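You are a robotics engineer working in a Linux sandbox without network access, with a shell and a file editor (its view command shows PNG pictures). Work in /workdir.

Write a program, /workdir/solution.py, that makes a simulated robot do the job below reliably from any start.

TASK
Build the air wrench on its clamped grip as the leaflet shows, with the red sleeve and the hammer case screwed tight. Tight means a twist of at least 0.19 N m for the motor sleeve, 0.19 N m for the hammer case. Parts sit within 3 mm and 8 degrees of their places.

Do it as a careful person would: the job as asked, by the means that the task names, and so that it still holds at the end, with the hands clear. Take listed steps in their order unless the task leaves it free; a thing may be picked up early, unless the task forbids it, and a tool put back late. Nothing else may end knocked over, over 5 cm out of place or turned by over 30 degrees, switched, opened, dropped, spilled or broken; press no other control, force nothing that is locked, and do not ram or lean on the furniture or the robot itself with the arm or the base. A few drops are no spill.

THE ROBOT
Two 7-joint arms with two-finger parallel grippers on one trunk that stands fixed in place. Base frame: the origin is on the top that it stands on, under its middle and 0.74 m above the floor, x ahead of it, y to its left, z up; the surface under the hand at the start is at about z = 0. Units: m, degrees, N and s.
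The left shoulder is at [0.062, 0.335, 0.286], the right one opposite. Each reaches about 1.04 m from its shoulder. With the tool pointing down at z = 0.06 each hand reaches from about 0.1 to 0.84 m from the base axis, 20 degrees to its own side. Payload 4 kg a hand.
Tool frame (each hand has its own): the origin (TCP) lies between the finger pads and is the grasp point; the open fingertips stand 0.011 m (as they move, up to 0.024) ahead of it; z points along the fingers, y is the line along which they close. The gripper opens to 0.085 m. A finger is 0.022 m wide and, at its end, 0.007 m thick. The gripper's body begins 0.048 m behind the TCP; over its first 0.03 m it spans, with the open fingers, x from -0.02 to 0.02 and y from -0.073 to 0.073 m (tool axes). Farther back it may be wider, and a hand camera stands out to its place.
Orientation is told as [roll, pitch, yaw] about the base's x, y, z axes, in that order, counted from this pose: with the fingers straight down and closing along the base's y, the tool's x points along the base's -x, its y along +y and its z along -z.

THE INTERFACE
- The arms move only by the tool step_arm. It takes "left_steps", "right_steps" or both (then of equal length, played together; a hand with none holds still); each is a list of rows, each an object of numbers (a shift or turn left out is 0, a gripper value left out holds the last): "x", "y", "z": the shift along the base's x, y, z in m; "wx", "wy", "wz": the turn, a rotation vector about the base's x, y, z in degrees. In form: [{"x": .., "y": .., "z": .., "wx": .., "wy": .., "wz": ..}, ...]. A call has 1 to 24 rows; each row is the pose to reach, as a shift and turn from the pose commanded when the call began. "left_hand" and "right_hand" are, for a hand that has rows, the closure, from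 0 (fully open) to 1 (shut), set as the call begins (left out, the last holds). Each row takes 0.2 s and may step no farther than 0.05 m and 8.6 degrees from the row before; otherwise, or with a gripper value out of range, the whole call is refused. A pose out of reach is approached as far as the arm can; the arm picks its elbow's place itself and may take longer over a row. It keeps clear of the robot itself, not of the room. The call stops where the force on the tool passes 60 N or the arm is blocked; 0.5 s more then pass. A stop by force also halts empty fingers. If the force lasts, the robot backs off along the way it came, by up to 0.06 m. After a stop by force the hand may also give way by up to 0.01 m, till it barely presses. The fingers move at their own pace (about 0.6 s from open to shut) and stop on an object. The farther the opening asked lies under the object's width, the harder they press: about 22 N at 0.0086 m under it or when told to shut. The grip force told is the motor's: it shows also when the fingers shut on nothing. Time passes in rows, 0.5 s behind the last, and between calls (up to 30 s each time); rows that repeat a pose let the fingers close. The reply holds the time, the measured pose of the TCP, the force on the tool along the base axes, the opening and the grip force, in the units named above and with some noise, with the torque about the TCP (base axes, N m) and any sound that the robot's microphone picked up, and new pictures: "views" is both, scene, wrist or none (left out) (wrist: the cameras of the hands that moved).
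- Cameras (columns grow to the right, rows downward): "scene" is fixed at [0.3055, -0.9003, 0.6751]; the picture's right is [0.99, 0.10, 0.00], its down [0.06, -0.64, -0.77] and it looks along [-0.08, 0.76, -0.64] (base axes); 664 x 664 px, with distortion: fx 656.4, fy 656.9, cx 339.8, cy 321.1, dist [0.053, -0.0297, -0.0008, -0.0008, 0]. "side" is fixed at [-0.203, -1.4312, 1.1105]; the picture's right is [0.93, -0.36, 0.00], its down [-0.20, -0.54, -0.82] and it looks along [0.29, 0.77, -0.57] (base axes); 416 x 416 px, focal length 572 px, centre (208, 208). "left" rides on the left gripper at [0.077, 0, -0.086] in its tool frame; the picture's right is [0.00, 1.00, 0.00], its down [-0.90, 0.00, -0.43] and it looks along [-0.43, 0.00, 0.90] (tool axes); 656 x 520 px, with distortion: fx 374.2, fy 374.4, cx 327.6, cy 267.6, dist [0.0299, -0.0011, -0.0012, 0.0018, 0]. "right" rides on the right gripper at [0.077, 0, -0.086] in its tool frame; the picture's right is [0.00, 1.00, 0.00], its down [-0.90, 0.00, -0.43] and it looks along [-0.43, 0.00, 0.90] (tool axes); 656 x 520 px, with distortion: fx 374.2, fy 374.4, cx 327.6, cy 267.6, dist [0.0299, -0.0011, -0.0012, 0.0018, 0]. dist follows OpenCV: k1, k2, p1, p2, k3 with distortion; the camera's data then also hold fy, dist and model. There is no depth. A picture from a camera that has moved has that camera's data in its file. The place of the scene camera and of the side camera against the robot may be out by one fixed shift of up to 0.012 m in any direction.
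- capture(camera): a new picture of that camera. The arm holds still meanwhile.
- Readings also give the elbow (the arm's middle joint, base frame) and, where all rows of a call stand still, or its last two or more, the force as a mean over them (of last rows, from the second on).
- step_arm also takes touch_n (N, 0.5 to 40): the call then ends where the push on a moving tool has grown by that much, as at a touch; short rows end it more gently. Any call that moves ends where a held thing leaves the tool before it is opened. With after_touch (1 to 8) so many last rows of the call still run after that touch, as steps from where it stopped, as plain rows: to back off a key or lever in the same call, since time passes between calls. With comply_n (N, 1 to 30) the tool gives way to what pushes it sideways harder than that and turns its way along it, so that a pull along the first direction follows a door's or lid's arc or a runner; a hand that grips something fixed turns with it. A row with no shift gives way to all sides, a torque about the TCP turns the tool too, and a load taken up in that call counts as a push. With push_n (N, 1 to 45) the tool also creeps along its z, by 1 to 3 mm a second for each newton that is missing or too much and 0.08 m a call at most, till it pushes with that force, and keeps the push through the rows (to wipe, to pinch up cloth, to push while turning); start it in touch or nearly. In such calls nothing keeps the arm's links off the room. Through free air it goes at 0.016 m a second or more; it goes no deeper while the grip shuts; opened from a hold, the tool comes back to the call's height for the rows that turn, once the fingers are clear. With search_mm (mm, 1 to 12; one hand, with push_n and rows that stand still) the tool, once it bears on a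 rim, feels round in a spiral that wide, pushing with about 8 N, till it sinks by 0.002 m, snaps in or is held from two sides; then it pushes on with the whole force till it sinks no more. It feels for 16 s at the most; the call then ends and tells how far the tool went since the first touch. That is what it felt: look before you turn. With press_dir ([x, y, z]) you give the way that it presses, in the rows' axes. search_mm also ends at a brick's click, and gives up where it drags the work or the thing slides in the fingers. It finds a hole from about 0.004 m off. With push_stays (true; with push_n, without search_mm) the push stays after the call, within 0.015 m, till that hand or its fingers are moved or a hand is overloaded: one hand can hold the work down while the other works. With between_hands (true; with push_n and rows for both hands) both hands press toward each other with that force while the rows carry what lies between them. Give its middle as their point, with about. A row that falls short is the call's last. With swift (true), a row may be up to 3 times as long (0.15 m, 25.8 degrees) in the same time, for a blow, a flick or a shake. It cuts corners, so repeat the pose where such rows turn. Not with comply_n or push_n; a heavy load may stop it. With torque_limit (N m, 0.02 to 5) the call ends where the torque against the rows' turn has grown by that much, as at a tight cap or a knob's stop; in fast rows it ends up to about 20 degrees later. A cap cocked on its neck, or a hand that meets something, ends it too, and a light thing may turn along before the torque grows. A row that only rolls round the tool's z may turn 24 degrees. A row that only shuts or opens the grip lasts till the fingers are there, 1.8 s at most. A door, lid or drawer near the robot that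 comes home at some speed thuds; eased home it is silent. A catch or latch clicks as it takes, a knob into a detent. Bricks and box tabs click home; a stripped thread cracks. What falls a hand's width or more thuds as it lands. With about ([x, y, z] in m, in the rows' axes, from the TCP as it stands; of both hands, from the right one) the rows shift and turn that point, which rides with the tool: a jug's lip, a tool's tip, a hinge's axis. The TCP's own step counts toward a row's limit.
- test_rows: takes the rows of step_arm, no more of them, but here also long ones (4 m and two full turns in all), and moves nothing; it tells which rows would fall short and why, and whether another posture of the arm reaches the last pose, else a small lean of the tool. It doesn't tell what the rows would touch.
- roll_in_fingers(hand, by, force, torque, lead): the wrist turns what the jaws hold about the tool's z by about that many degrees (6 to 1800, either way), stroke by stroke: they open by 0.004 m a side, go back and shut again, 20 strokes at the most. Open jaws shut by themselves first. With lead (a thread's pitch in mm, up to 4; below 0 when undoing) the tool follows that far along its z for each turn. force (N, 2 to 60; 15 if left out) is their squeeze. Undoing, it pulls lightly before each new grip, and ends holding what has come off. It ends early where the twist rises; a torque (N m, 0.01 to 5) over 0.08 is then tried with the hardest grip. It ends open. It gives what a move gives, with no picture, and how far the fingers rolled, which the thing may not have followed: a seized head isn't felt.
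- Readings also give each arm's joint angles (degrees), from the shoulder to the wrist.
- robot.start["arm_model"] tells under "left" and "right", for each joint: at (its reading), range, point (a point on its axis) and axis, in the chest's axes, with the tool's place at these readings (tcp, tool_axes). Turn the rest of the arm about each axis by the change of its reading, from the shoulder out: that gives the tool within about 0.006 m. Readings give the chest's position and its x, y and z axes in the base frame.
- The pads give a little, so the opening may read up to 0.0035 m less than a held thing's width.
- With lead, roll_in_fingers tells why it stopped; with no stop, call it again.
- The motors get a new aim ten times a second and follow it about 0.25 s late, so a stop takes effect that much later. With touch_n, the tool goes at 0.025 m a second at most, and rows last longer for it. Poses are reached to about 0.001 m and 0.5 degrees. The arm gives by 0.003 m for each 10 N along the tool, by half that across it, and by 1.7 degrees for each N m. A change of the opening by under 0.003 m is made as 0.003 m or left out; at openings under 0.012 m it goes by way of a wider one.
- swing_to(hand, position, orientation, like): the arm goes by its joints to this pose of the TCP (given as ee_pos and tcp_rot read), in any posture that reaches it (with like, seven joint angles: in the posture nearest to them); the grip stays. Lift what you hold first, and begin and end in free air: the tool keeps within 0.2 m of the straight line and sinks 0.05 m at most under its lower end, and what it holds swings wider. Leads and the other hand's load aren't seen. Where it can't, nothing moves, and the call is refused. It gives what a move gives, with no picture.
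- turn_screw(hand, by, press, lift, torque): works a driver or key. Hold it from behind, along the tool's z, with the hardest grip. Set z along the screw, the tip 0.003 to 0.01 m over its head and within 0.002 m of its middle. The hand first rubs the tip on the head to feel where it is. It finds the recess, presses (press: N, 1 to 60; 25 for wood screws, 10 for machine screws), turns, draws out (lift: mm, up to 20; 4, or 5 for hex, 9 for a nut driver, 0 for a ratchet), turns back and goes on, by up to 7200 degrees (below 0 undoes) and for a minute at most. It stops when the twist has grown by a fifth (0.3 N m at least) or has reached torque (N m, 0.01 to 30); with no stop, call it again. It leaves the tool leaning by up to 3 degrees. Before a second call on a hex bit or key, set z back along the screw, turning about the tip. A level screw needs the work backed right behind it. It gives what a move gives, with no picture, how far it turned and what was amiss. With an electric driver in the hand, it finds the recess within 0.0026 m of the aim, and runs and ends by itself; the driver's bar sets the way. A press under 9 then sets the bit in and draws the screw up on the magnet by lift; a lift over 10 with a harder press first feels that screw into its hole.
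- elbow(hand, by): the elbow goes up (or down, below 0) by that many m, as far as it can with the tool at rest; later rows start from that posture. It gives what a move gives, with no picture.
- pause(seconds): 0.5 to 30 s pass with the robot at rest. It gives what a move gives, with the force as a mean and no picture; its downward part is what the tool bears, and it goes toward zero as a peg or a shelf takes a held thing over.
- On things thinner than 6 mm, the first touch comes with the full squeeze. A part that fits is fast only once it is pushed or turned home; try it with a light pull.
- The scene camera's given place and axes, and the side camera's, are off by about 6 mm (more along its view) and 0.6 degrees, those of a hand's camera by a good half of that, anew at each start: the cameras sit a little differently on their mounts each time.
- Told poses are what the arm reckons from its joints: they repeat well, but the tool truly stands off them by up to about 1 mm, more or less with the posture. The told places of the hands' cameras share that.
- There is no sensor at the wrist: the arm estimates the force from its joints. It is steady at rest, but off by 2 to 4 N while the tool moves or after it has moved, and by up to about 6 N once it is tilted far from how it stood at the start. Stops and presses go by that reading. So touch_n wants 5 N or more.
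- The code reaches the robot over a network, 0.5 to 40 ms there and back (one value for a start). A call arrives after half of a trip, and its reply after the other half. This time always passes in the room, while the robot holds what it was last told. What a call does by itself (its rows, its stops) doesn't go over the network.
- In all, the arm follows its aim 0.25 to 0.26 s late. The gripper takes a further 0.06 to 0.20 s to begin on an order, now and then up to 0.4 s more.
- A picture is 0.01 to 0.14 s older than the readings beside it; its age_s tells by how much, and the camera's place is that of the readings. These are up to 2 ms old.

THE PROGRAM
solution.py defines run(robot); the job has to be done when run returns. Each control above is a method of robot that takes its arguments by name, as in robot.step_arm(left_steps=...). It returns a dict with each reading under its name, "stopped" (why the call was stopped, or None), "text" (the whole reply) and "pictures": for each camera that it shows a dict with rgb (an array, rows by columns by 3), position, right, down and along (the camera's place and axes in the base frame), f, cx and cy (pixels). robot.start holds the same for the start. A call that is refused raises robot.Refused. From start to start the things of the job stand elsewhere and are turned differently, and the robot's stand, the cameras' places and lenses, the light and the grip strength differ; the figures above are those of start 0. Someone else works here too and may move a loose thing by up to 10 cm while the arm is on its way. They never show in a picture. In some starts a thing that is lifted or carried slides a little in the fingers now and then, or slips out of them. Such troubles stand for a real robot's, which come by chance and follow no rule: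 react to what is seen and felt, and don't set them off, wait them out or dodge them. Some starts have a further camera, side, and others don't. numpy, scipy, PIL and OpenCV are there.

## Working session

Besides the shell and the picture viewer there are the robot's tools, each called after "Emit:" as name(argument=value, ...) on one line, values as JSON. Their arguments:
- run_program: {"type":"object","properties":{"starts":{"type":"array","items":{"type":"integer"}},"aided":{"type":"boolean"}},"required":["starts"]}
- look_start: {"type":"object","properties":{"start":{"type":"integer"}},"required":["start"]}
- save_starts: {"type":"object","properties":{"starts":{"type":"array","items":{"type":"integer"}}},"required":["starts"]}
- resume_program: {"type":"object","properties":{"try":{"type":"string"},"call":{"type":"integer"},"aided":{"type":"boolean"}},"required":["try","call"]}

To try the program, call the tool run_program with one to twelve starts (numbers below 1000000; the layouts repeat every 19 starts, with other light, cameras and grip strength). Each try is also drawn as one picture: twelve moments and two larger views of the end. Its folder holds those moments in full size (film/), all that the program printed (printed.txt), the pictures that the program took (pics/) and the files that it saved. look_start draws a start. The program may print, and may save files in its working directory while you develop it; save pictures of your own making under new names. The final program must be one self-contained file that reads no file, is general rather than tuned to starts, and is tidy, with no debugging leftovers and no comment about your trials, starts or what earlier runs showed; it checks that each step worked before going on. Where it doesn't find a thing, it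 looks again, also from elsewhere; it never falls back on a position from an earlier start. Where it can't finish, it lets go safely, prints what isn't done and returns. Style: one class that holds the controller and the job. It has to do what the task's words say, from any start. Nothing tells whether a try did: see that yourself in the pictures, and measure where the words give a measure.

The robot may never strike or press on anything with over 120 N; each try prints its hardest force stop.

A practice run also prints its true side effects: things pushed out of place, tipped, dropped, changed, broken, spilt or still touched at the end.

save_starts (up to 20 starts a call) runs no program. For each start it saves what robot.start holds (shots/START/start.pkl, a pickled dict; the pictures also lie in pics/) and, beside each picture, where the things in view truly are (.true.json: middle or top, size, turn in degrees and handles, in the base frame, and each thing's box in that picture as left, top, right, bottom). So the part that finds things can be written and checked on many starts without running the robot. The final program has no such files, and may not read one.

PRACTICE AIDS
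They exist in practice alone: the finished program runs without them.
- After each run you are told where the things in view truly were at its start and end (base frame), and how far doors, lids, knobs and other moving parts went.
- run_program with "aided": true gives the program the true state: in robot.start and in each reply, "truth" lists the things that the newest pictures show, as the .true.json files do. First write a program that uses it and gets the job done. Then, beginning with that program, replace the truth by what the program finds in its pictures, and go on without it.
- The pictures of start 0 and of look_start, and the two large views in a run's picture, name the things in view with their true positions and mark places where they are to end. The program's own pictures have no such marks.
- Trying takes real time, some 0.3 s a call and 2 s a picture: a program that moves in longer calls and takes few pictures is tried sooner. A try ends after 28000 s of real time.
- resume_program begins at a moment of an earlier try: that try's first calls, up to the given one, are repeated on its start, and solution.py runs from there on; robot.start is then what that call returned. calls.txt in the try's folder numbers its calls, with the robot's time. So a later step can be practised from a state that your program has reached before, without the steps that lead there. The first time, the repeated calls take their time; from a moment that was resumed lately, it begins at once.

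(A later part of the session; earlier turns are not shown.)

Emit:
run_program(starts=[3002,3003,3004,3005,3006,3007,3008,3009,3010,3011,3012,3013], aided=true)

```text
start 3002: the program ran to its end; ended at 2175 s after 939 calls; force stops 0; side effects: aw spring on the floor; picture: runs/016_start3002/film.png
truly, at the start (base frame, m): sealed bearing middle [0.203, -0.114, 0.005], turned 110.0 degrees; sealed bearing middle [0.382, -0.182, 0.005], turned -67.0 degrees; bronze end plate middle [0.497, 0.121, 0.006], turned -7.0 degrees; vane rotor middle [0.408, -0.006, 0.041], turned -143.0 degrees; motor cylinder middle [0.24, 0.125, 0.02], turned 80.0 degrees; vane middle [0.39, 0.216, 0.023], turned 9.0 degrees; vane middle [0.396, 0.181, 0.023], turned 9.0 degrees; vane middle [0.401, 0.147, 0.023], turned 9.0 degrees; vane middle [0.407, 0.112, 0.023], turned 9.0 degrees; vane middle [0.412, 0.077, 0.023], turned 9.0 degrees; vane middle [0.418, 0.043, 0.023], turned 9.0 degrees; alloy end plate middle [0.285, 0.262, 0.006], turned -58.0 degrees; hammer cage middle [0.188, -0.281, 0.022], turned 112.0 degrees; cam bush middle [0.342, -0.23, 0.006], turned -24.0 degrees; hammer pin middle [0.422, -0.166, 0.015], turned -155.0 degrees; hammer pin middle [0.218, -0.381, 0.015], turned 102.0 degrees
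truly, at the end (base frame, m): sealed bearing middle [0.302, -0.125, 0.043], turned 99.0 degrees; sealed bearing middle [0.302, -0.124, 0.105], turned -49.0 degrees; bronze end plate middle [0.302, -0.125, 0.048], turned -81.0 degrees; vane rotor middle [0.302, -0.124, 0.082], turned -140.0 degrees; vane middle [0.307, -0.111, 0.074], turned -110.0 degrees; vane middle [0.293, -0.114, 0.074], turned -48.0 degrees; vane middle [0.317, -0.122, 0.074], turned 10.0 degrees; vane middle [0.287, -0.127, 0.074], turned 15.0 degrees; vane middle [0.298, -0.138, 0.074], turned -109.0 degrees; vane middle [0.312, -0.136, 0.074], turned -50.0 degrees; alloy end plate middle [0.302, -0.124, 0.1], turned -81.0 degrees; hammer cage middle [0.303, -0.124, 0.132], turned 99.0 degrees; cam bush middle [0.303, -0.124, 0.13], turned -21.0 degrees; hammer pin middle [0.305, -0.139, 0.139], turned -160.0 degrees; hammer pin middle [0.301, -0.109, 0.139], turned 51.0 degrees; cam spring middle [-0.16, -1.516, -0.732], turned 146.0 degrees
Trying again: the vane is not in the fingers
Trying again: the cage is not in the fingers
Trying again: the pin is not where it was
Trying again: the pin is not where it was
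Trying again: the pin is not where it was
Trying again: the spring is not in the fingers
Trying again: the spring is not between the fingers
Trying again: the spring is not between the fingers
Trying again: the spring is not between the fingers
Trying again: the spring can't be reached
Trying again: the spring is not in the fingers
Trying again: the spring is not where it was
Trying again: the spring is not where it was
Trying again: the spring is not where it was
Trying again: the spring can't be reached
Trying again: the spring is not between the fingers
Trying again: the spring is not between the fingers
Trying again: the spring can't be reached
Trying again: the spring is not between the fingers
Trying again: the spring can't be reached
Trying again: the spring is not between the fingers
Trying again: the spring is not between the fingers
Trying again: the spring is not between the fingers
Trying again: the spring is not between the fingers
Trying again: the spring is not between the fingers
Trying again: the spring is not where it was
Trying again: the spring can't be reached
Trying again: the spring is not between the fingers
Trying again: the spring is not between the fingers
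Gave up: the spring is not between the fingers. Not built in: spring, anvil, case

start 3003: the program ran to its end; ended at 1497 s after 645 calls; force stops 0; side effects: none; picture: runs/016_start3003/film.png
truly, at the start (base frame, m): sealed bearing middle [0.459, 0.147, 0.005], turned -13.0 degrees; sealed bearing middle [0.51, 0.296, 0.005], turned -111.0 degrees; bronze end plate middle [0.207, 0.066, 0.006], turned 155.0 degrees; vane rotor middle [0.359, -0.027, 0.041], turned -53.0 degrees; motor cylinder middle [0.187, 0.183, 0.02], turned 48.0 degrees; vane middle [0.39, 0.216, 0.023], turned 9.0 degrees; vane middle [0.396, 0.181, 0.023], turned 9.0 degrees; vane middle [0.401, 0.147, 0.023], turned 9.0 degrees; vane middle [0.407, 0.112, 0.023], turned 9.0 degrees; vane middle [0.412, 0.077, 0.023], turned 9.0 degrees; vane middle [0.418, 0.043, 0.023], turned 9.0 degrees; alloy end plate middle [0.242, -0.215, 0.006], turned 165.0 degrees; hammer cage middle [0.406, -0.191, 0.022], turned -167.0 degrees; cam bush middle [0.163, -0.03, 0.006], turned 139.0 degrees; hammer pin middle [0.381, -0.451, 0.015], turned -50.0 degrees; hammer pin middle [0.648, -0.424, 0.015], turned -129.0 degrees
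truly, at the end (base frame, m): sealed bearing middle [0.303, -0.125, 0.105], turned 77.0 degrees; sealed bearing middle [0.303, -0.125, 0.043], turned 167.0 degrees; bronze end plate middle [0.303, -0.125, 0.048], turned 100.0 degrees; vane rotor middle [0.303, -0.126, 0.082], turned -79.0 degrees; motor cylinder middle [0.303, -0.125, 0.074], turned 99.0 degrees; alloy end plate middle [0.303, -0.125, 0.1], turned 99.0 degrees; hammer cage middle [0.303, -0.125, 0.132], turned -81.0 degrees; cam bush middle [0.163, -0.03, 0.006], turned 139.0 degrees; hammer pin middle [0.648, -0.424, 0.015], turned -129.0 degrees; cam spring middle [0.26, 0.04, 0.009], turned 6.0 degrees; drive anvil middle [0.336, -0.306, 0.012], turned -87.0 degrees; motor sleeve middle [0.302, -0.125, 0.075], turned -30.0 degrees; hammer case middle [0.18, -0.343, 0.028], turned -145.0 degrees; green cell middle [0.401, -0.601, 0.025], turned -81.0 degrees; green cell middle [0.408, -0.643, 0.025], turned -81.0 degrees; green cell middle [0.454, -0.593, 0.025], turned -81.0 degrees
Trying again: the pin is not where it was
Trying again: the pin can't be reached
Trying again: the pin is not where it was
Trying again: the pin is not where it was
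Trying again: the pin is not between the fingers
Trying again: the pin is not where it was
Trying again: the pin is not where it was
Trying again: the pin is not between the fingers
Trying again: the pin is not where it was
Trying again: the pin has moved
Trying again: the pin is not where it was
Trying again: the pin is not between the fingers
Trying again: the pin is not where it was
Trying again: the pin can't be reached
Trying again: the pin is not where it was
Trying again: the pin can't be reached
Trying again: the pin is not where it was
Trying again: the pin can't be reached
Trying again: the pin is not where it was
Trying again: the pin is not where it was
Trying again: the pin is not between the fingers
Trying again: the pin can't be reached
Trying again: the pin can't be reached
Gave up: the pin can't be reached. Not built in: pin, bush, spring, anvil, case

start 3004: the program ran to its end; ended at 1211 s after 616 calls; force stops 0; side effects: none; picture: runs/016_start3004/film.png
truly, at the start (base frame, m): sealed bearing middle [0.311, 0.18, 0.005], turned -35.0 degrees; sealed bearing middle [0.024, 0.177, 0.005], turned 124.0 degrees; bronze end plate middle [0.431, 0.019, 0.006], turned 3.0 degrees; vane rotor middle [0.431, 0.128, 0.041], turned 20.0 degrees; motor cylinder middle [0.204, 0.284, 0.02], turned -114.0 degrees; vane middle [0.34, 0.366, 0.023], turned 9.0 degrees; vane middle [0.346, 0.331, 0.023], turned 9.0 degrees; vane middle [0.351, 0.297, 0.023], turned 9.0 degrees; vane middle [0.357, 0.262, 0.023], turned 9.0 degrees; vane middle [0.362, 0.227, 0.023], turned 9.0 degrees; vane middle [0.368, 0.193, 0.023], turned 9.0 degrees; alloy end plate middle [0.251, -0.156, 0.006], turned -23.0 degrees; hammer cage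 middle [0.312, -0.064, 0.022], turned 128.0 degrees; cam bush middle [0.299, 0.122, 0.006], turned 48.0 degrees; hammer pin middle [0.338, -0.199, 0.015], turned 107.0 degrees; hammer pin middle [0.376, -0.159, 0.015], turned 46.0 degrees
truly, at the end (base frame, m): sealed bearing middle [0.253, 0.026, 0.043], turned 3.0 degrees; sealed bearing middle [0.253, 0.026, 0.105], turned 73.0 degrees; bronze end plate middle [0.253, 0.026, 0.048], turned 99.0 degrees; vane rotor middle [0.253, 0.025, 0.082], turned 40.0 degrees; motor cylinder middle [0.253, 0.026, 0.074], turned -81.0 degrees; vane middle [0.261, 0.015, 0.074], turned -51.0 degrees; vane middle [0.248, 0.013, 0.074], turned -108.0 degrees; vane middle [0.239, 0.023, 0.074], turned 11.0 degrees; vane middle [0.244, 0.037, 0.074], turned -50.0 degrees; vane middle [0.266, 0.028, 0.074], turned 10.0 degrees; vane middle [0.258, 0.038, 0.074], turned 71.0 degrees; alloy end plate middle [0.253, 0.026, 0.1], turned -81.0 degrees; hammer cage middle [0.252, 0.025, 0.132], turned 98.0 degrees; cam bush middle [0.253, 0.025, 0.13], turned 36.0 degrees; hammer pin middle [0.255, 0.01, 0.139], turned 105.0 degrees; hammer pin middle [0.25, 0.041, 0.139], turned 73.0 degrees
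Trying again: the thread doesn't take the sleeve
Trying again: the anvil sits awry in the fingers

start 3005: the program ran to its end; ended at 1007 s after 516 calls; force stops 0; side effects: none; picture: runs/016_start3005/film.png
truly, at the start (base frame, m): sealed bearing middle [0.274, 0.325, 0.005], turned 93.0 degrees; sealed bearing middle [0.273, 0.165, 0.005], turned -88.0 degrees; bronze end plate middle [0.3, -0.04, 0.006], turned 91.0 degrees; vane rotor middle [0.376, -0.084, 0.041], turned 150.0 degrees; motor cylinder middle [0.439, 0.279, 0.02], turned -21.0 degrees; vane middle [0.34, 0.366, 0.023], turned 9.0 degrees; vane middle [0.346, 0.331, 0.023], turned 9.0 degrees; vane middle [0.351, 0.297, 0.023], turned 9.0 degrees; vane middle [0.357, 0.262, 0.023], turned 9.0 degrees; vane middle [0.362, 0.227, 0.023], turned 9.0 degrees; vane middle [0.368, 0.193, 0.023], turned 9.0 degrees; alloy end plate middle [0.481, 0.373, 0.006], turned -170.0 degrees; hammer cage middle [0.136, -0.026, 0.022], turned -28.0 degrees; cam bush middle [0.437, 0.2, 0.006], turned -138.0 degrees; hammer pin middle [0.505, -0.279, 0.015], turned 40.0 degrees; hammer pin middle [0.326, -0.33, 0.015], turned -9.0 degrees
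truly, at the end (base frame, m): sealed bearing middle [0.253, 0.026, 0.105], turned 85.0 degrees; sealed bearing middle [0.253, 0.025, 0.043], turned -59.0 degrees; bronze end plate middle [0.252, 0.025, 0.048], turned 99.0 degrees; vane rotor middle [0.253, 0.026, 0.082], turned 160.0 degrees; motor cylinder middle [0.253, 0.025, 0.074], turned -81.0 degrees; vane middle [0.237, 0.023, 0.074], turned 8.0 degrees; vane middle [0.262, 0.015, 0.074], turned -52.0 degrees; vane middle [0.248, 0.012, 0.074], turned -111.0 degrees; vane middle [0.244, 0.036, 0.074], turned 128.0 degrees; vane middle [0.257, 0.038, 0.074], turned 67.0 degrees; vane middle [0.266, 0.028, 0.074], turned 9.0 degrees; alloy end plate middle [0.253, 0.026, 0.1], turned 99.0 degrees; hammer cage middle [0.253, 0.026, 0.132], turned -80.0 degrees; cam bush middle [0.253, 0.026, 0.13], turned -118.0 degrees; hammer pin middle [0.256, 0.011, 0.139], turned 93.0 degrees; hammer pin middle [0.25, 0.042, 0.139], turned 51.0 degrees

start 3006: the program ran to its end; ended at 1237 s after 622 calls; force stops 0; side effects: none; picture: runs/016_start3006/film.png
truly, at the start (base frame, m): sealed bearing middle [0.263, 0.014, 0.005], turned -15.0 degrees; sealed bearing middle [0.341, 0.02, 0.005], turned 128.0 degrees; bronze end plate middle [0.415, 0.009, 0.006], turned -142.0 degrees; vane rotor middle [0.254, -0.473, 0.041], turned 76.0 degrees; motor cylinder middle [0.258, 0.088, 0.02], turned 30.0 degrees; vane middle [0.34, 0.266, 0.023], turned 9.0 degrees; vane middle [0.346, 0.231, 0.023], turned 9.0 degrees; vane middle [0.351, 0.197, 0.023], turned 9.0 degrees; vane middle [0.357, 0.162, 0.023], turned 9.0 degrees; vane middle [0.362, 0.127, 0.023], turned 9.0 degrees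; vane middle [0.368, 0.093, 0.023], turned 9.0 degrees; alloy end plate middle [0.001, 0.13, 0.006], turned 103.0 degrees; hammer cage middle [0.098, -0.052, 0.022], turned -15.0 degrees; cam bush middle [0.341, -0.334, 0.006], turned -78.0 degrees; hammer pin middle [0.295, -0.134, 0.015], turned -109.0 degrees; hammer pin middle [0.455, -0.054, 0.015], turned 123.0 degrees
truly, at the end (base frame, m): sealed bearing middle [0.252, -0.075, 0.105], turned -97.0 degrees; sealed bearing middle [0.252, -0.075, 0.043], turned 118.0 degrees; bronze end plate middle [0.252, -0.075, 0.048], turned 99.0 degrees; vane rotor middle [0.252, -0.075, 0.082], turned 157.0 degrees; motor cylinder middle [0.253, -0.075, 0.074], turned 99.0 degrees; vane middle [0.258, -0.062, 0.074], turned 67.0 degrees; vane middle [0.244, -0.063, 0.074], turned 127.0 degrees; vane middle [0.265, -0.073, 0.074], turned 8.0 degrees; alloy end plate middle [0.253, -0.075, 0.1], turned -81.0 degrees; hammer cage middle [0.253, -0.075, 0.132], turned -82.0 degrees; cam bush middle [0.253, -0.075, 0.13], turned -33.0 degrees; hammer pin middle [0.25, -0.06, 0.139], turned 31.0 degrees; hammer pin middle [0.255, -0.09, 0.139], turned 114.0 degrees; cam spring middle [0.253, -0.075, 0.145], turned 101.0 degrees; drive anvil middle [0.253, -0.075, 0.169], turned -81.0 degrees; motor sleeve middle [0.252, -0.075, 0.075], turned 24.0 degrees
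Trying again: the thread doesn't take the sleeve

start 3007: the program ran to its end; ended at 1117 s after 619 calls; force stops 0; side effects: none; picture: runs/016_start3007/film.png
truly, at the start (base frame, m): sealed bearing middle [0.044, 0.231, 0.005], turned 110.0 degrees; sealed bearing middle [0.224, -0.127, 0.005], turned -127.0 degrees; bronze end plate middle [0.415, 0.305, 0.006], turned 43.0 degrees; vane rotor middle [0.361, -0.071, 0.041], turned -12.0 degrees; motor cylinder middle [0.094, 0.156, 0.02], turned 142.0 degrees; vane middle [0.29, 0.316, 0.023], turned 9.0 degrees; vane middle [0.296, 0.281, 0.023], turned 9.0 degrees; vane middle [0.301, 0.247, 0.023], turned 9.0 degrees; vane middle [0.307, 0.212, 0.023], turned 9.0 degrees; vane middle [0.312, 0.177, 0.023], turned 9.0 degrees; vane middle [0.318, 0.143, 0.023], turned 9.0 degrees; alloy end plate middle [0.153, 0.04, 0.006], turned 74.0 degrees; hammer cage middle [0.21, 0.22, 0.022], turned -110.0 degrees; cam bush middle [0.182, -0.209, 0.006], turned 113.0 degrees; hammer pin middle [0.217, 0.029, 0.015], turned -61.0 degrees; hammer pin middle [0.431, -0.159, 0.015], turned -70.0 degrees
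truly, at the end (base frame, m): sealed bearing middle [0.203, -0.025, 0.105], turned -132.0 degrees; sealed bearing middle [0.203, -0.025, 0.043], turned -138.0 degrees; bronze end plate middle [0.202, -0.025, 0.048], turned -81.0 degrees; vane rotor middle [0.203, -0.025, 0.082], turned -19.0 degrees; motor cylinder middle [0.203, -0.025, 0.074], turned 99.0 degrees; alloy end plate middle [0.202, -0.025, 0.1], turned 99.0 degrees; hammer cage middle [0.202, -0.025, 0.132], turned -81.0 degrees; cam bush middle [0.202, -0.025, 0.13], turned 121.0 degrees; cam spring middle [0.202, -0.025, 0.145], turned -69.0 degrees; drive anvil middle [0.202, -0.025, 0.169], turned 98.0 degrees; motor sleeve middle [0.202, -0.025, 0.075], turned 39.0 degrees; hammer case middle [0.202, -0.025, 0.149], turned 56.0 degrees; green cell middle [0.308, -0.543, 0.025], turned -81.0 degrees; green cell middle [0.301, -0.501, 0.025], turned -81.0 degrees; green cell middle [0.361, -0.534, 0.025], turned -81.0 degrees; green cell middle [0.355, -0.493, 0.025], turned -81.0 degrees
Trying again: the anvil is not in the fingers
Trying again: the anvil sits awry in the fingers

start 3008: the program ran to its end; ended at 1061 s after 580 calls; force stops 0; side effects: none; picture: runs/016_start3008/film.png
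truly, at the start (base frame, m): sealed bearing middle [0.339, 0.2, 0.005], turned 79.0 degrees; sealed bearing middle [0.207, 0.018, 0.005], turned -35.0 degrees; bronze end plate middle [0.459, -0.171, 0.006], turned -10.0 degrees; vane rotor middle [0.37, -0.233, 0.041], turned -106.0 degrees; motor cylinder middle [0.35, 0.004, 0.02], turned -97.0 degrees; vane middle [0.39, 0.216, 0.023], turned 9.0 degrees; vane middle [0.396, 0.181, 0.023], turned 9.0 degrees; vane middle [0.401, 0.147, 0.023], turned 9.0 degrees; vane middle [0.407, 0.112, 0.023], turned 9.0 degrees; vane middle [0.412, 0.077, 0.023], turned 9.0 degrees; vane middle [0.418, 0.043, 0.023], turned 9.0 degrees; alloy end plate middle [0.19, 0.24, 0.006], turned 59.0 degrees; hammer cage middle [0.311, -0.33, 0.022], turned -57.0 degrees; cam bush middle [0.26, -0.552, 0.006], turned 112.0 degrees; hammer pin middle [0.424, -0.268, 0.015], turned -62.0 degrees; hammer pin middle [0.454, -0.119, 0.015], turned 73.0 degrees
truly, at the end (base frame, m): sealed bearing middle [0.303, -0.125, 0.105], turned 37.0 degrees; sealed bearing middle [0.303, -0.124, 0.043], turned -57.0 degrees; bronze end plate middle [0.303, -0.124, 0.048], turned -81.0 degrees; vane rotor middle [0.303, -0.125, 0.082], turned -84.0 degrees; motor cylinder middle [0.303, -0.124, 0.074], turned -81.0 degrees; alloy end plate middle [0.303, -0.125, 0.1], turned 99.0 degrees; hammer cage middle [0.302, -0.125, 0.132], turned -81.0 degrees; cam bush middle [0.302, -0.125, 0.13], turned -164.0 degrees; drive anvil middle [0.302, -0.125, 0.169], turned -83.0 degrees; motor sleeve middle [0.302, -0.125, 0.075], turned 49.0 degrees; hammer case middle [0.302, -0.125, 0.149], turned 111.0 degrees; green cell middle [0.401, -0.601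, 0.025], turned -81.0 degrees; green cell middle [0.408, -0.643, 0.025], turned -81.0 degrees; green cell middle [0.454, -0.593, 0.025], turned -81.0 degrees; green cell middle [0.461, -0.634, 0.025], turned -81.0 degrees; green cell middle [0.414, -0.684, 0.025], turned -81.0 degrees
Trying again: the vane is not in the fingers

start 3009: the program ran to its end; ended at 1188 s after 611 calls; force stops 0; side effects: none; picture: runs/016_start3009/film.png
truly, at the start (base frame, m): sealed bearing middle [0.363, -0.035, 0.005], turned 141.0 degrees; sealed bearing middle [0.363, 0.106, 0.005], turned -178.0 degrees; bronze end plate middle [0.237, 0.293, 0.006], turned 11.0 degrees; vane rotor middle [0.438, 0.096, 0.041], turned -136.0 degrees; motor cylinder middle [0.135, 0.149, 0.02], turned -95.0 degrees; vane middle [0.34, 0.366, 0.023], turned 9.0 degrees; vane middle [0.346, 0.331, 0.023], turned 9.0 degrees; vane middle [0.351, 0.297, 0.023], turned 9.0 degrees; vane middle [0.357, 0.262, 0.023], turned 9.0 degrees; vane middle [0.362, 0.227, 0.023], turned 9.0 degrees; vane middle [0.368, 0.193, 0.023], turned 9.0 degrees; alloy end plate middle [0.057, 0.223, 0.006], turned 81.0 degrees; hammer cage middle [0.263, 0.212, 0.022], turned -143.0 degrees; cam bush middle [0.381, -0.35, 0.006], turned 74.0 degrees; hammer pin middle [0.207, 0.022, 0.015], turned 14.0 degrees; hammer pin middle [0.182, -0.047, 0.015], turned -171.0 degrees
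truly, at the end (base frame, m): sealed bearing middle [0.252, 0.026, 0.043], turned 130.0 degrees; sealed bearing middle [0.253, 0.025, 0.105], turned 142.0 degrees; bronze end plate middle [0.253, 0.026, 0.048], turned 99.0 degrees; vane rotor middle [0.253, 0.025, 0.082], turned -144.0 degrees; motor cylinder middle [0.252, 0.025, 0.074], turned -81.0 degrees; vane middle [0.244, 0.037, 0.074], turned -53.0 degrees; vane middle [0.258, 0.038, 0.074], turned 68.0 degrees; vane middle [0.266, 0.027, 0.074], turned 6.0 degrees; vane middle [0.261, 0.013, 0.074], turned -55.0 degrees; alloy end plate middle [0.253, 0.025, 0.1], turned -81.0 degrees; hammer cage middle [0.253, 0.025, 0.132], turned -77.0 degrees; cam bush middle [0.253, 0.026, 0.13], turned 132.0 degrees; hammer pin middle [0.257, 0.01, 0.139], turned -21.0 degrees; hammer pin middle [0.25, 0.04, 0.139], turned -133.0 degrees; cam spring middle [0.254, 0.025, 0.145], turned 22.0 degrees; drive anvil middle [0.253, 0.026, 0.169], turned -79.0 degrees
Trying again: the vane is not in the fingers
Trying again: the vane has moved
Trying again: the vane has moved
Trying again: the vane has moved
Trying again: the vane is not between the fingers

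start 3010: the program ran to its end; ended at 1068 s after 544 calls; force stops 0; side effects: none; picture: runs/016_start3010/film.png
truly, at the start (base frame, m): sealed bearing middle [0.302, 0.36, 0.005], turned -139.0 degrees; sealed bearing middle [0.276, 0.085, 0.005], turned 19.0 degrees; bronze end plate middle [0.182, 0.116, 0.006], turned -10.0 degrees; vane rotor middle [0.555, -0.385, 0.041], turned -146.0 degrees; motor cylinder middle [0.088, 0.087, 0.02], turned -36.0 degrees; vane middle [0.34, 0.316, 0.023], turned 9.0 degrees; vane middle [0.346, 0.281, 0.023], turned 9.0 degrees; vane middle [0.351, 0.247, 0.023], turned 9.0 degrees; vane middle [0.357, 0.212, 0.023], turned 9.0 degrees; vane middle [0.362, 0.177, 0.023], turned 9.0 degrees; vane middle [0.368, 0.143, 0.023], turned 9.0 degrees; alloy end plate middle [0.231, 0.276, 0.006], turned -5.0 degrees; hammer cage middle [0.438, -0.021, 0.022], turned -60.0 degrees; cam bush middle [0.47, -0.099, 0.006], turned 169.0 degrees; hammer pin middle [0.347, -0.348, 0.015], turned -98.0 degrees; hammer pin middle [0.316, -0.092, 0.015], turned 73.0 degrees
truly, at the end (base frame, m): sealed bearing middle [0.253, -0.025, 0.105], turned 180.0 degrees; sealed bearing middle [0.252, -0.025, 0.043], turned -112.0 degrees; bronze end plate middle [0.252, -0.024, 0.048], turned 99.0 degrees; vane rotor middle [0.252, -0.025, 0.082], turned -80.0 degrees; motor cylinder middle [0.252, -0.025, 0.074], turned -81.0 degrees; alloy end plate middle [0.253, -0.025, 0.1], turned 99.0 degrees; hammer cage middle [0.252, -0.025, 0.132], turned -81.0 degrees; cam bush middle [0.252, -0.025, 0.13], turned 178.0 degrees; cam spring middle [0.253, -0.025, 0.145], turned -128.0 degrees; drive anvil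 middle [0.252, -0.025, 0.169], turned -88.0 degrees; motor sleeve middle [0.252, -0.025, 0.075], turned 101.0 degrees; hammer case middle [0.252, -0.025, 0.149], turned -122.0 degrees; green cell middle [0.351, -0.501, 0.025], turned -81.0 degrees; green cell middle [0.358, -0.543, 0.025], turned -81.0 degrees; green cell middle [0.364, -0.584, 0.025], turned -81.0 degrees; green cell middle [0.404, -0.493, 0.025], turned -81.0 degrees
Trying again: the cylinder is not where it was

start 3011: the program ran to its end; ended at 1290 s after 621 calls; force stops 0; side effects: none; picture: runs/016_start3011/film.png
truly, at the start (base frame, m): sealed bearing middle [0.431, 0.049, 0.005], turned -27.0 degrees; sealed bearing middle [0.4, 0.363, 0.005], turned -68.0 degrees; bronze end plate middle [0.166, 0.37, 0.006], turned 65.0 degrees; vane rotor middle [0.129, -0.23, 0.041], turned -72.0 degrees; motor cylinder middle [0.272, 0.191, 0.02], turned -127.0 degrees; vane middle [0.34, 0.366, 0.023], turned 9.0 degrees; vane middle [0.346, 0.331, 0.023], turned 9.0 degrees; vane middle [0.351, 0.297, 0.023], turned 9.0 degrees; vane middle [0.357, 0.262, 0.023], turned 9.0 degrees; vane middle [0.362, 0.227, 0.023], turned 9.0 degrees; vane middle [0.368, 0.193, 0.023], turned 9.0 degrees; alloy end plate middle [0.184, 0.143, 0.006], turned -15.0 degrees; hammer cage middle [0.565, -0.184, 0.022], turned 152.0 degrees; cam bush middle [0.197, 0.041, 0.006], turned -142.0 degrees; hammer pin middle [0.396, -0.012, 0.015], turned 17.0 degrees; hammer pin middle [0.482, -0.172, 0.015], turned 62.0 degrees
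truly, at the end (base frame, m): sealed bearing middle [0.253, 0.025, 0.043], turned -79.0 degrees; sealed bearing middle [0.253, 0.025, 0.105], turned -139.0 degrees; bronze end plate middle [0.253, 0.025, 0.048], turned 99.0 degrees; vane rotor middle [0.252, 0.025, 0.082], turned -142.0 degrees; motor cylinder middle [0.253, 0.025, 0.074], turned -81.0 degrees; alloy end plate middle [0.253, 0.025, 0.1], turned -81.0 degrees; hammer cage middle [0.253, 0.025, 0.132], turned -81.0 degrees; cam spring middle [0.252, 0.025, 0.145], turned 81.0 degrees; drive anvil middle [0.253, 0.025, 0.169], turned -80.0 degrees; motor sleeve middle [0.252, 0.025, 0.075], turned -19.0 degrees; hammer case middle [0.252, 0.025, 0.149], turned -38.0 degrees; green cell middle [0.364, -0.534, 0.025], turned -81.0 degrees; green cell middle [0.358, -0.493, 0.025], turned -81.0 degrees; green cell middle [0.371, -0.576, 0.025], turned -81.0 degrees; green cell middle [0.351, -0.451, 0.025], turned -81.0 degrees; green cell middle [0.418, -0.526, 0.025], turned -81.0 degrees
Trying again: the bearing is not where it was
Trying again: the thread doesn't take the sleeve

start 3012: the program ran to its end; ended at 1369 s after 649 calls; force stops 0; side effects: none; picture: runs/016_start3012/film.png
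truly, at the start (base frame, m): sealed bearing middle [0.313, -0.037, 0.005], turned -123.0 degrees; sealed bearing middle [0.083, 0.169, 0.005], turned 150.0 degrees; bronze end plate middle [0.454, 0.403, 0.006], turned 141.0 degrees; vane rotor middle [0.294, -0.23, 0.041], turned -88.0 degrees; motor cylinder middle [0.435, 0.258, 0.02], turned 50.0 degrees; vane middle [0.34, 0.366, 0.023], turned 9.0 degrees; vane middle [0.346, 0.331, 0.023], turned 9.0 degrees; vane middle [0.351, 0.297, 0.023], turned 9.0 degrees; vane middle [0.357, 0.262, 0.023], turned 9.0 degrees; vane middle [0.362, 0.227, 0.023], turned 9.0 degrees; vane middle [0.368, 0.193, 0.023], turned 9.0 degrees; alloy end plate middle [0.172, 0.295, 0.006], turned -80.0 degrees; hammer cage middle [0.361, -0.257, 0.022], turned 88.0 degrees; cam bush middle [0.158, -0.092, 0.006], turned 130.0 degrees; hammer pin middle [0.295, -0.35, 0.015], turned 4.0 degrees; hammer pin middle [0.319, -0.125, 0.015], turned 128.0 degrees
truly, at the end (base frame, m): sealed bearing middle [0.252, 0.026, 0.043], turned -124.0 degrees; sealed bearing middle [0.252, 0.026, 0.105], turned -152.0 degrees; bronze end plate middle [0.253, 0.025, 0.048], turned 99.0 degrees; vane rotor middle [0.252, 0.025, 0.082], turned -85.0 degrees; motor cylinder middle [0.253, 0.025, 0.074], turned -81.0 degrees; vane middle [0.239, 0.024, 0.074], turned 6.0 degrees; vane middle [0.261, 0.014, 0.074], turned -58.0 degrees; vane middle [0.247, 0.014, 0.074], turned -115.0 degrees; vane middle [0.245, 0.037, 0.074], turned 124.0 degrees; vane middle [0.258, 0.038, 0.074], turned 65.0 degrees; vane middle [0.268, 0.027, 0.074], turned 9.0 degrees; alloy end plate middle [0.252, 0.026, 0.1], turned 99.0 degrees; hammer cage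 middle [0.252, 0.026, 0.132], turned 100.0 degrees; cam bush middle [0.252, 0.025, 0.13], turned 154.0 degrees; hammer pin middle [0.25, 0.041, 0.139], turned -2.0 degrees; hammer pin middle [0.254, 0.01, 0.139], turned 133.0 degrees
Trying again: the thread doesn't take the sleeve
Trying again: the sleeve is not where it was
Trying again: the thread doesn't take the sleeve

start 3013: the program ran to its end; ended at 957 s after 495 calls; force stops 0; side effects: none; picture: runs/016_start3013/film.png
truly, at the start (base frame, m): sealed bearing middle [0.429, 0.087, 0.005], turned 21.0 degrees; sealed bearing middle [0.428, 0.2, 0.005], turned 173.0 degrees; bronze end plate middle [0.248, 0.247, 0.006], turned 146.0 degrees; vane rotor middle [0.388, -0.014, 0.041], turned -67.0 degrees; motor cylinder middle [0.164, 0.264, 0.02], turned -164.0 degrees; vane middle [0.34, 0.366, 0.023], turned 9.0 degrees; vane middle [0.346, 0.331, 0.023], turned 9.0 degrees; vane middle [0.351, 0.297, 0.023], turned 9.0 degrees; vane middle [0.357, 0.262, 0.023], turned 9.0 degrees; vane middle [0.362, 0.227, 0.023], turned 9.0 degrees; vane middle [0.368, 0.193, 0.023], turned 9.0 degrees; alloy end plate middle [0.139, 0.016, 0.006], turned -161.0 degrees; hammer cage middle [0.274, 0.158, 0.022], turned 9.0 degrees; cam bush middle [0.352, 0.099, 0.006], turned -163.0 degrees; hammer pin middle [0.313, -0.023, 0.015], turned -106.0 degrees; hammer pin middle [0.285, -0.147, 0.015], turned -49.0 degrees
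truly, at the end (base frame, m): sealed bearing middle [0.252, 0.025, 0.105], turned -51.0 degrees; sealed bearing middle [0.253, 0.025, 0.043], turned 122.0 degrees; bronze end plate middle [0.252, 0.025, 0.048], turned 99.0 degrees; vane rotor middle [0.253, 0.025, 0.082], turned -22.0 degrees; motor cylinder middle [0.252, 0.025, 0.074], turned -81.0 degrees; alloy end plate middle [0.252, 0.025, 0.1], turned -81.0 degrees; hammer cage middle [0.253, 0.025, 0.132], turned -81.0 degrees; cam spring middle [0.253, 0.026, 0.145], turned -102.0 degrees; drive anvil middle [0.253, 0.025, 0.169], turned -81.0 degrees; motor sleeve middle [0.252, 0.025, 0.075], turned 71.0 degrees; hammer case middle [0.252, 0.025, 0.149], turned -69.0 degrees; green cell middle [0.364, -0.534, 0.025], turned -81.0 degrees; green cell middle [0.358, -0.493, 0.025], turned -81.0 degrees; green cell middle [0.371, -0.576, 0.025], turned -81.0 degrees; green cell middle [0.351, -0.451, 0.025], turned -81.0 degrees; green cell middle [0.418, -0.526, 0.025], turned -81.0 degrees
```

```bash
cd /workdir; ls; wc -l src/*.py; ls runs | tail -15
```

```text
dev
my
pics
runs
shots
solution.py
src
src_v1
src_v2
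src_v3
start0
   175 src/00_base.py
    96 src/10_shapes.py
   134 src/12_kinds.py
    63 src/14_maps.py
    34 src/16_steps.py
   254 src/20_class.py
   196 src/30_vision.py
   220 src/32_find.py
   219 src/40_plan.py
   587 src/50_job.py
  1978 total
013_start16
013_start18
013_start3
016_start3002
016_start3003
016_start3004
016_start3005
016_start3006
016_start3007
016_start3008
016_start3009
016_start3010
016_start3011
016_start3012
016_start3013
```

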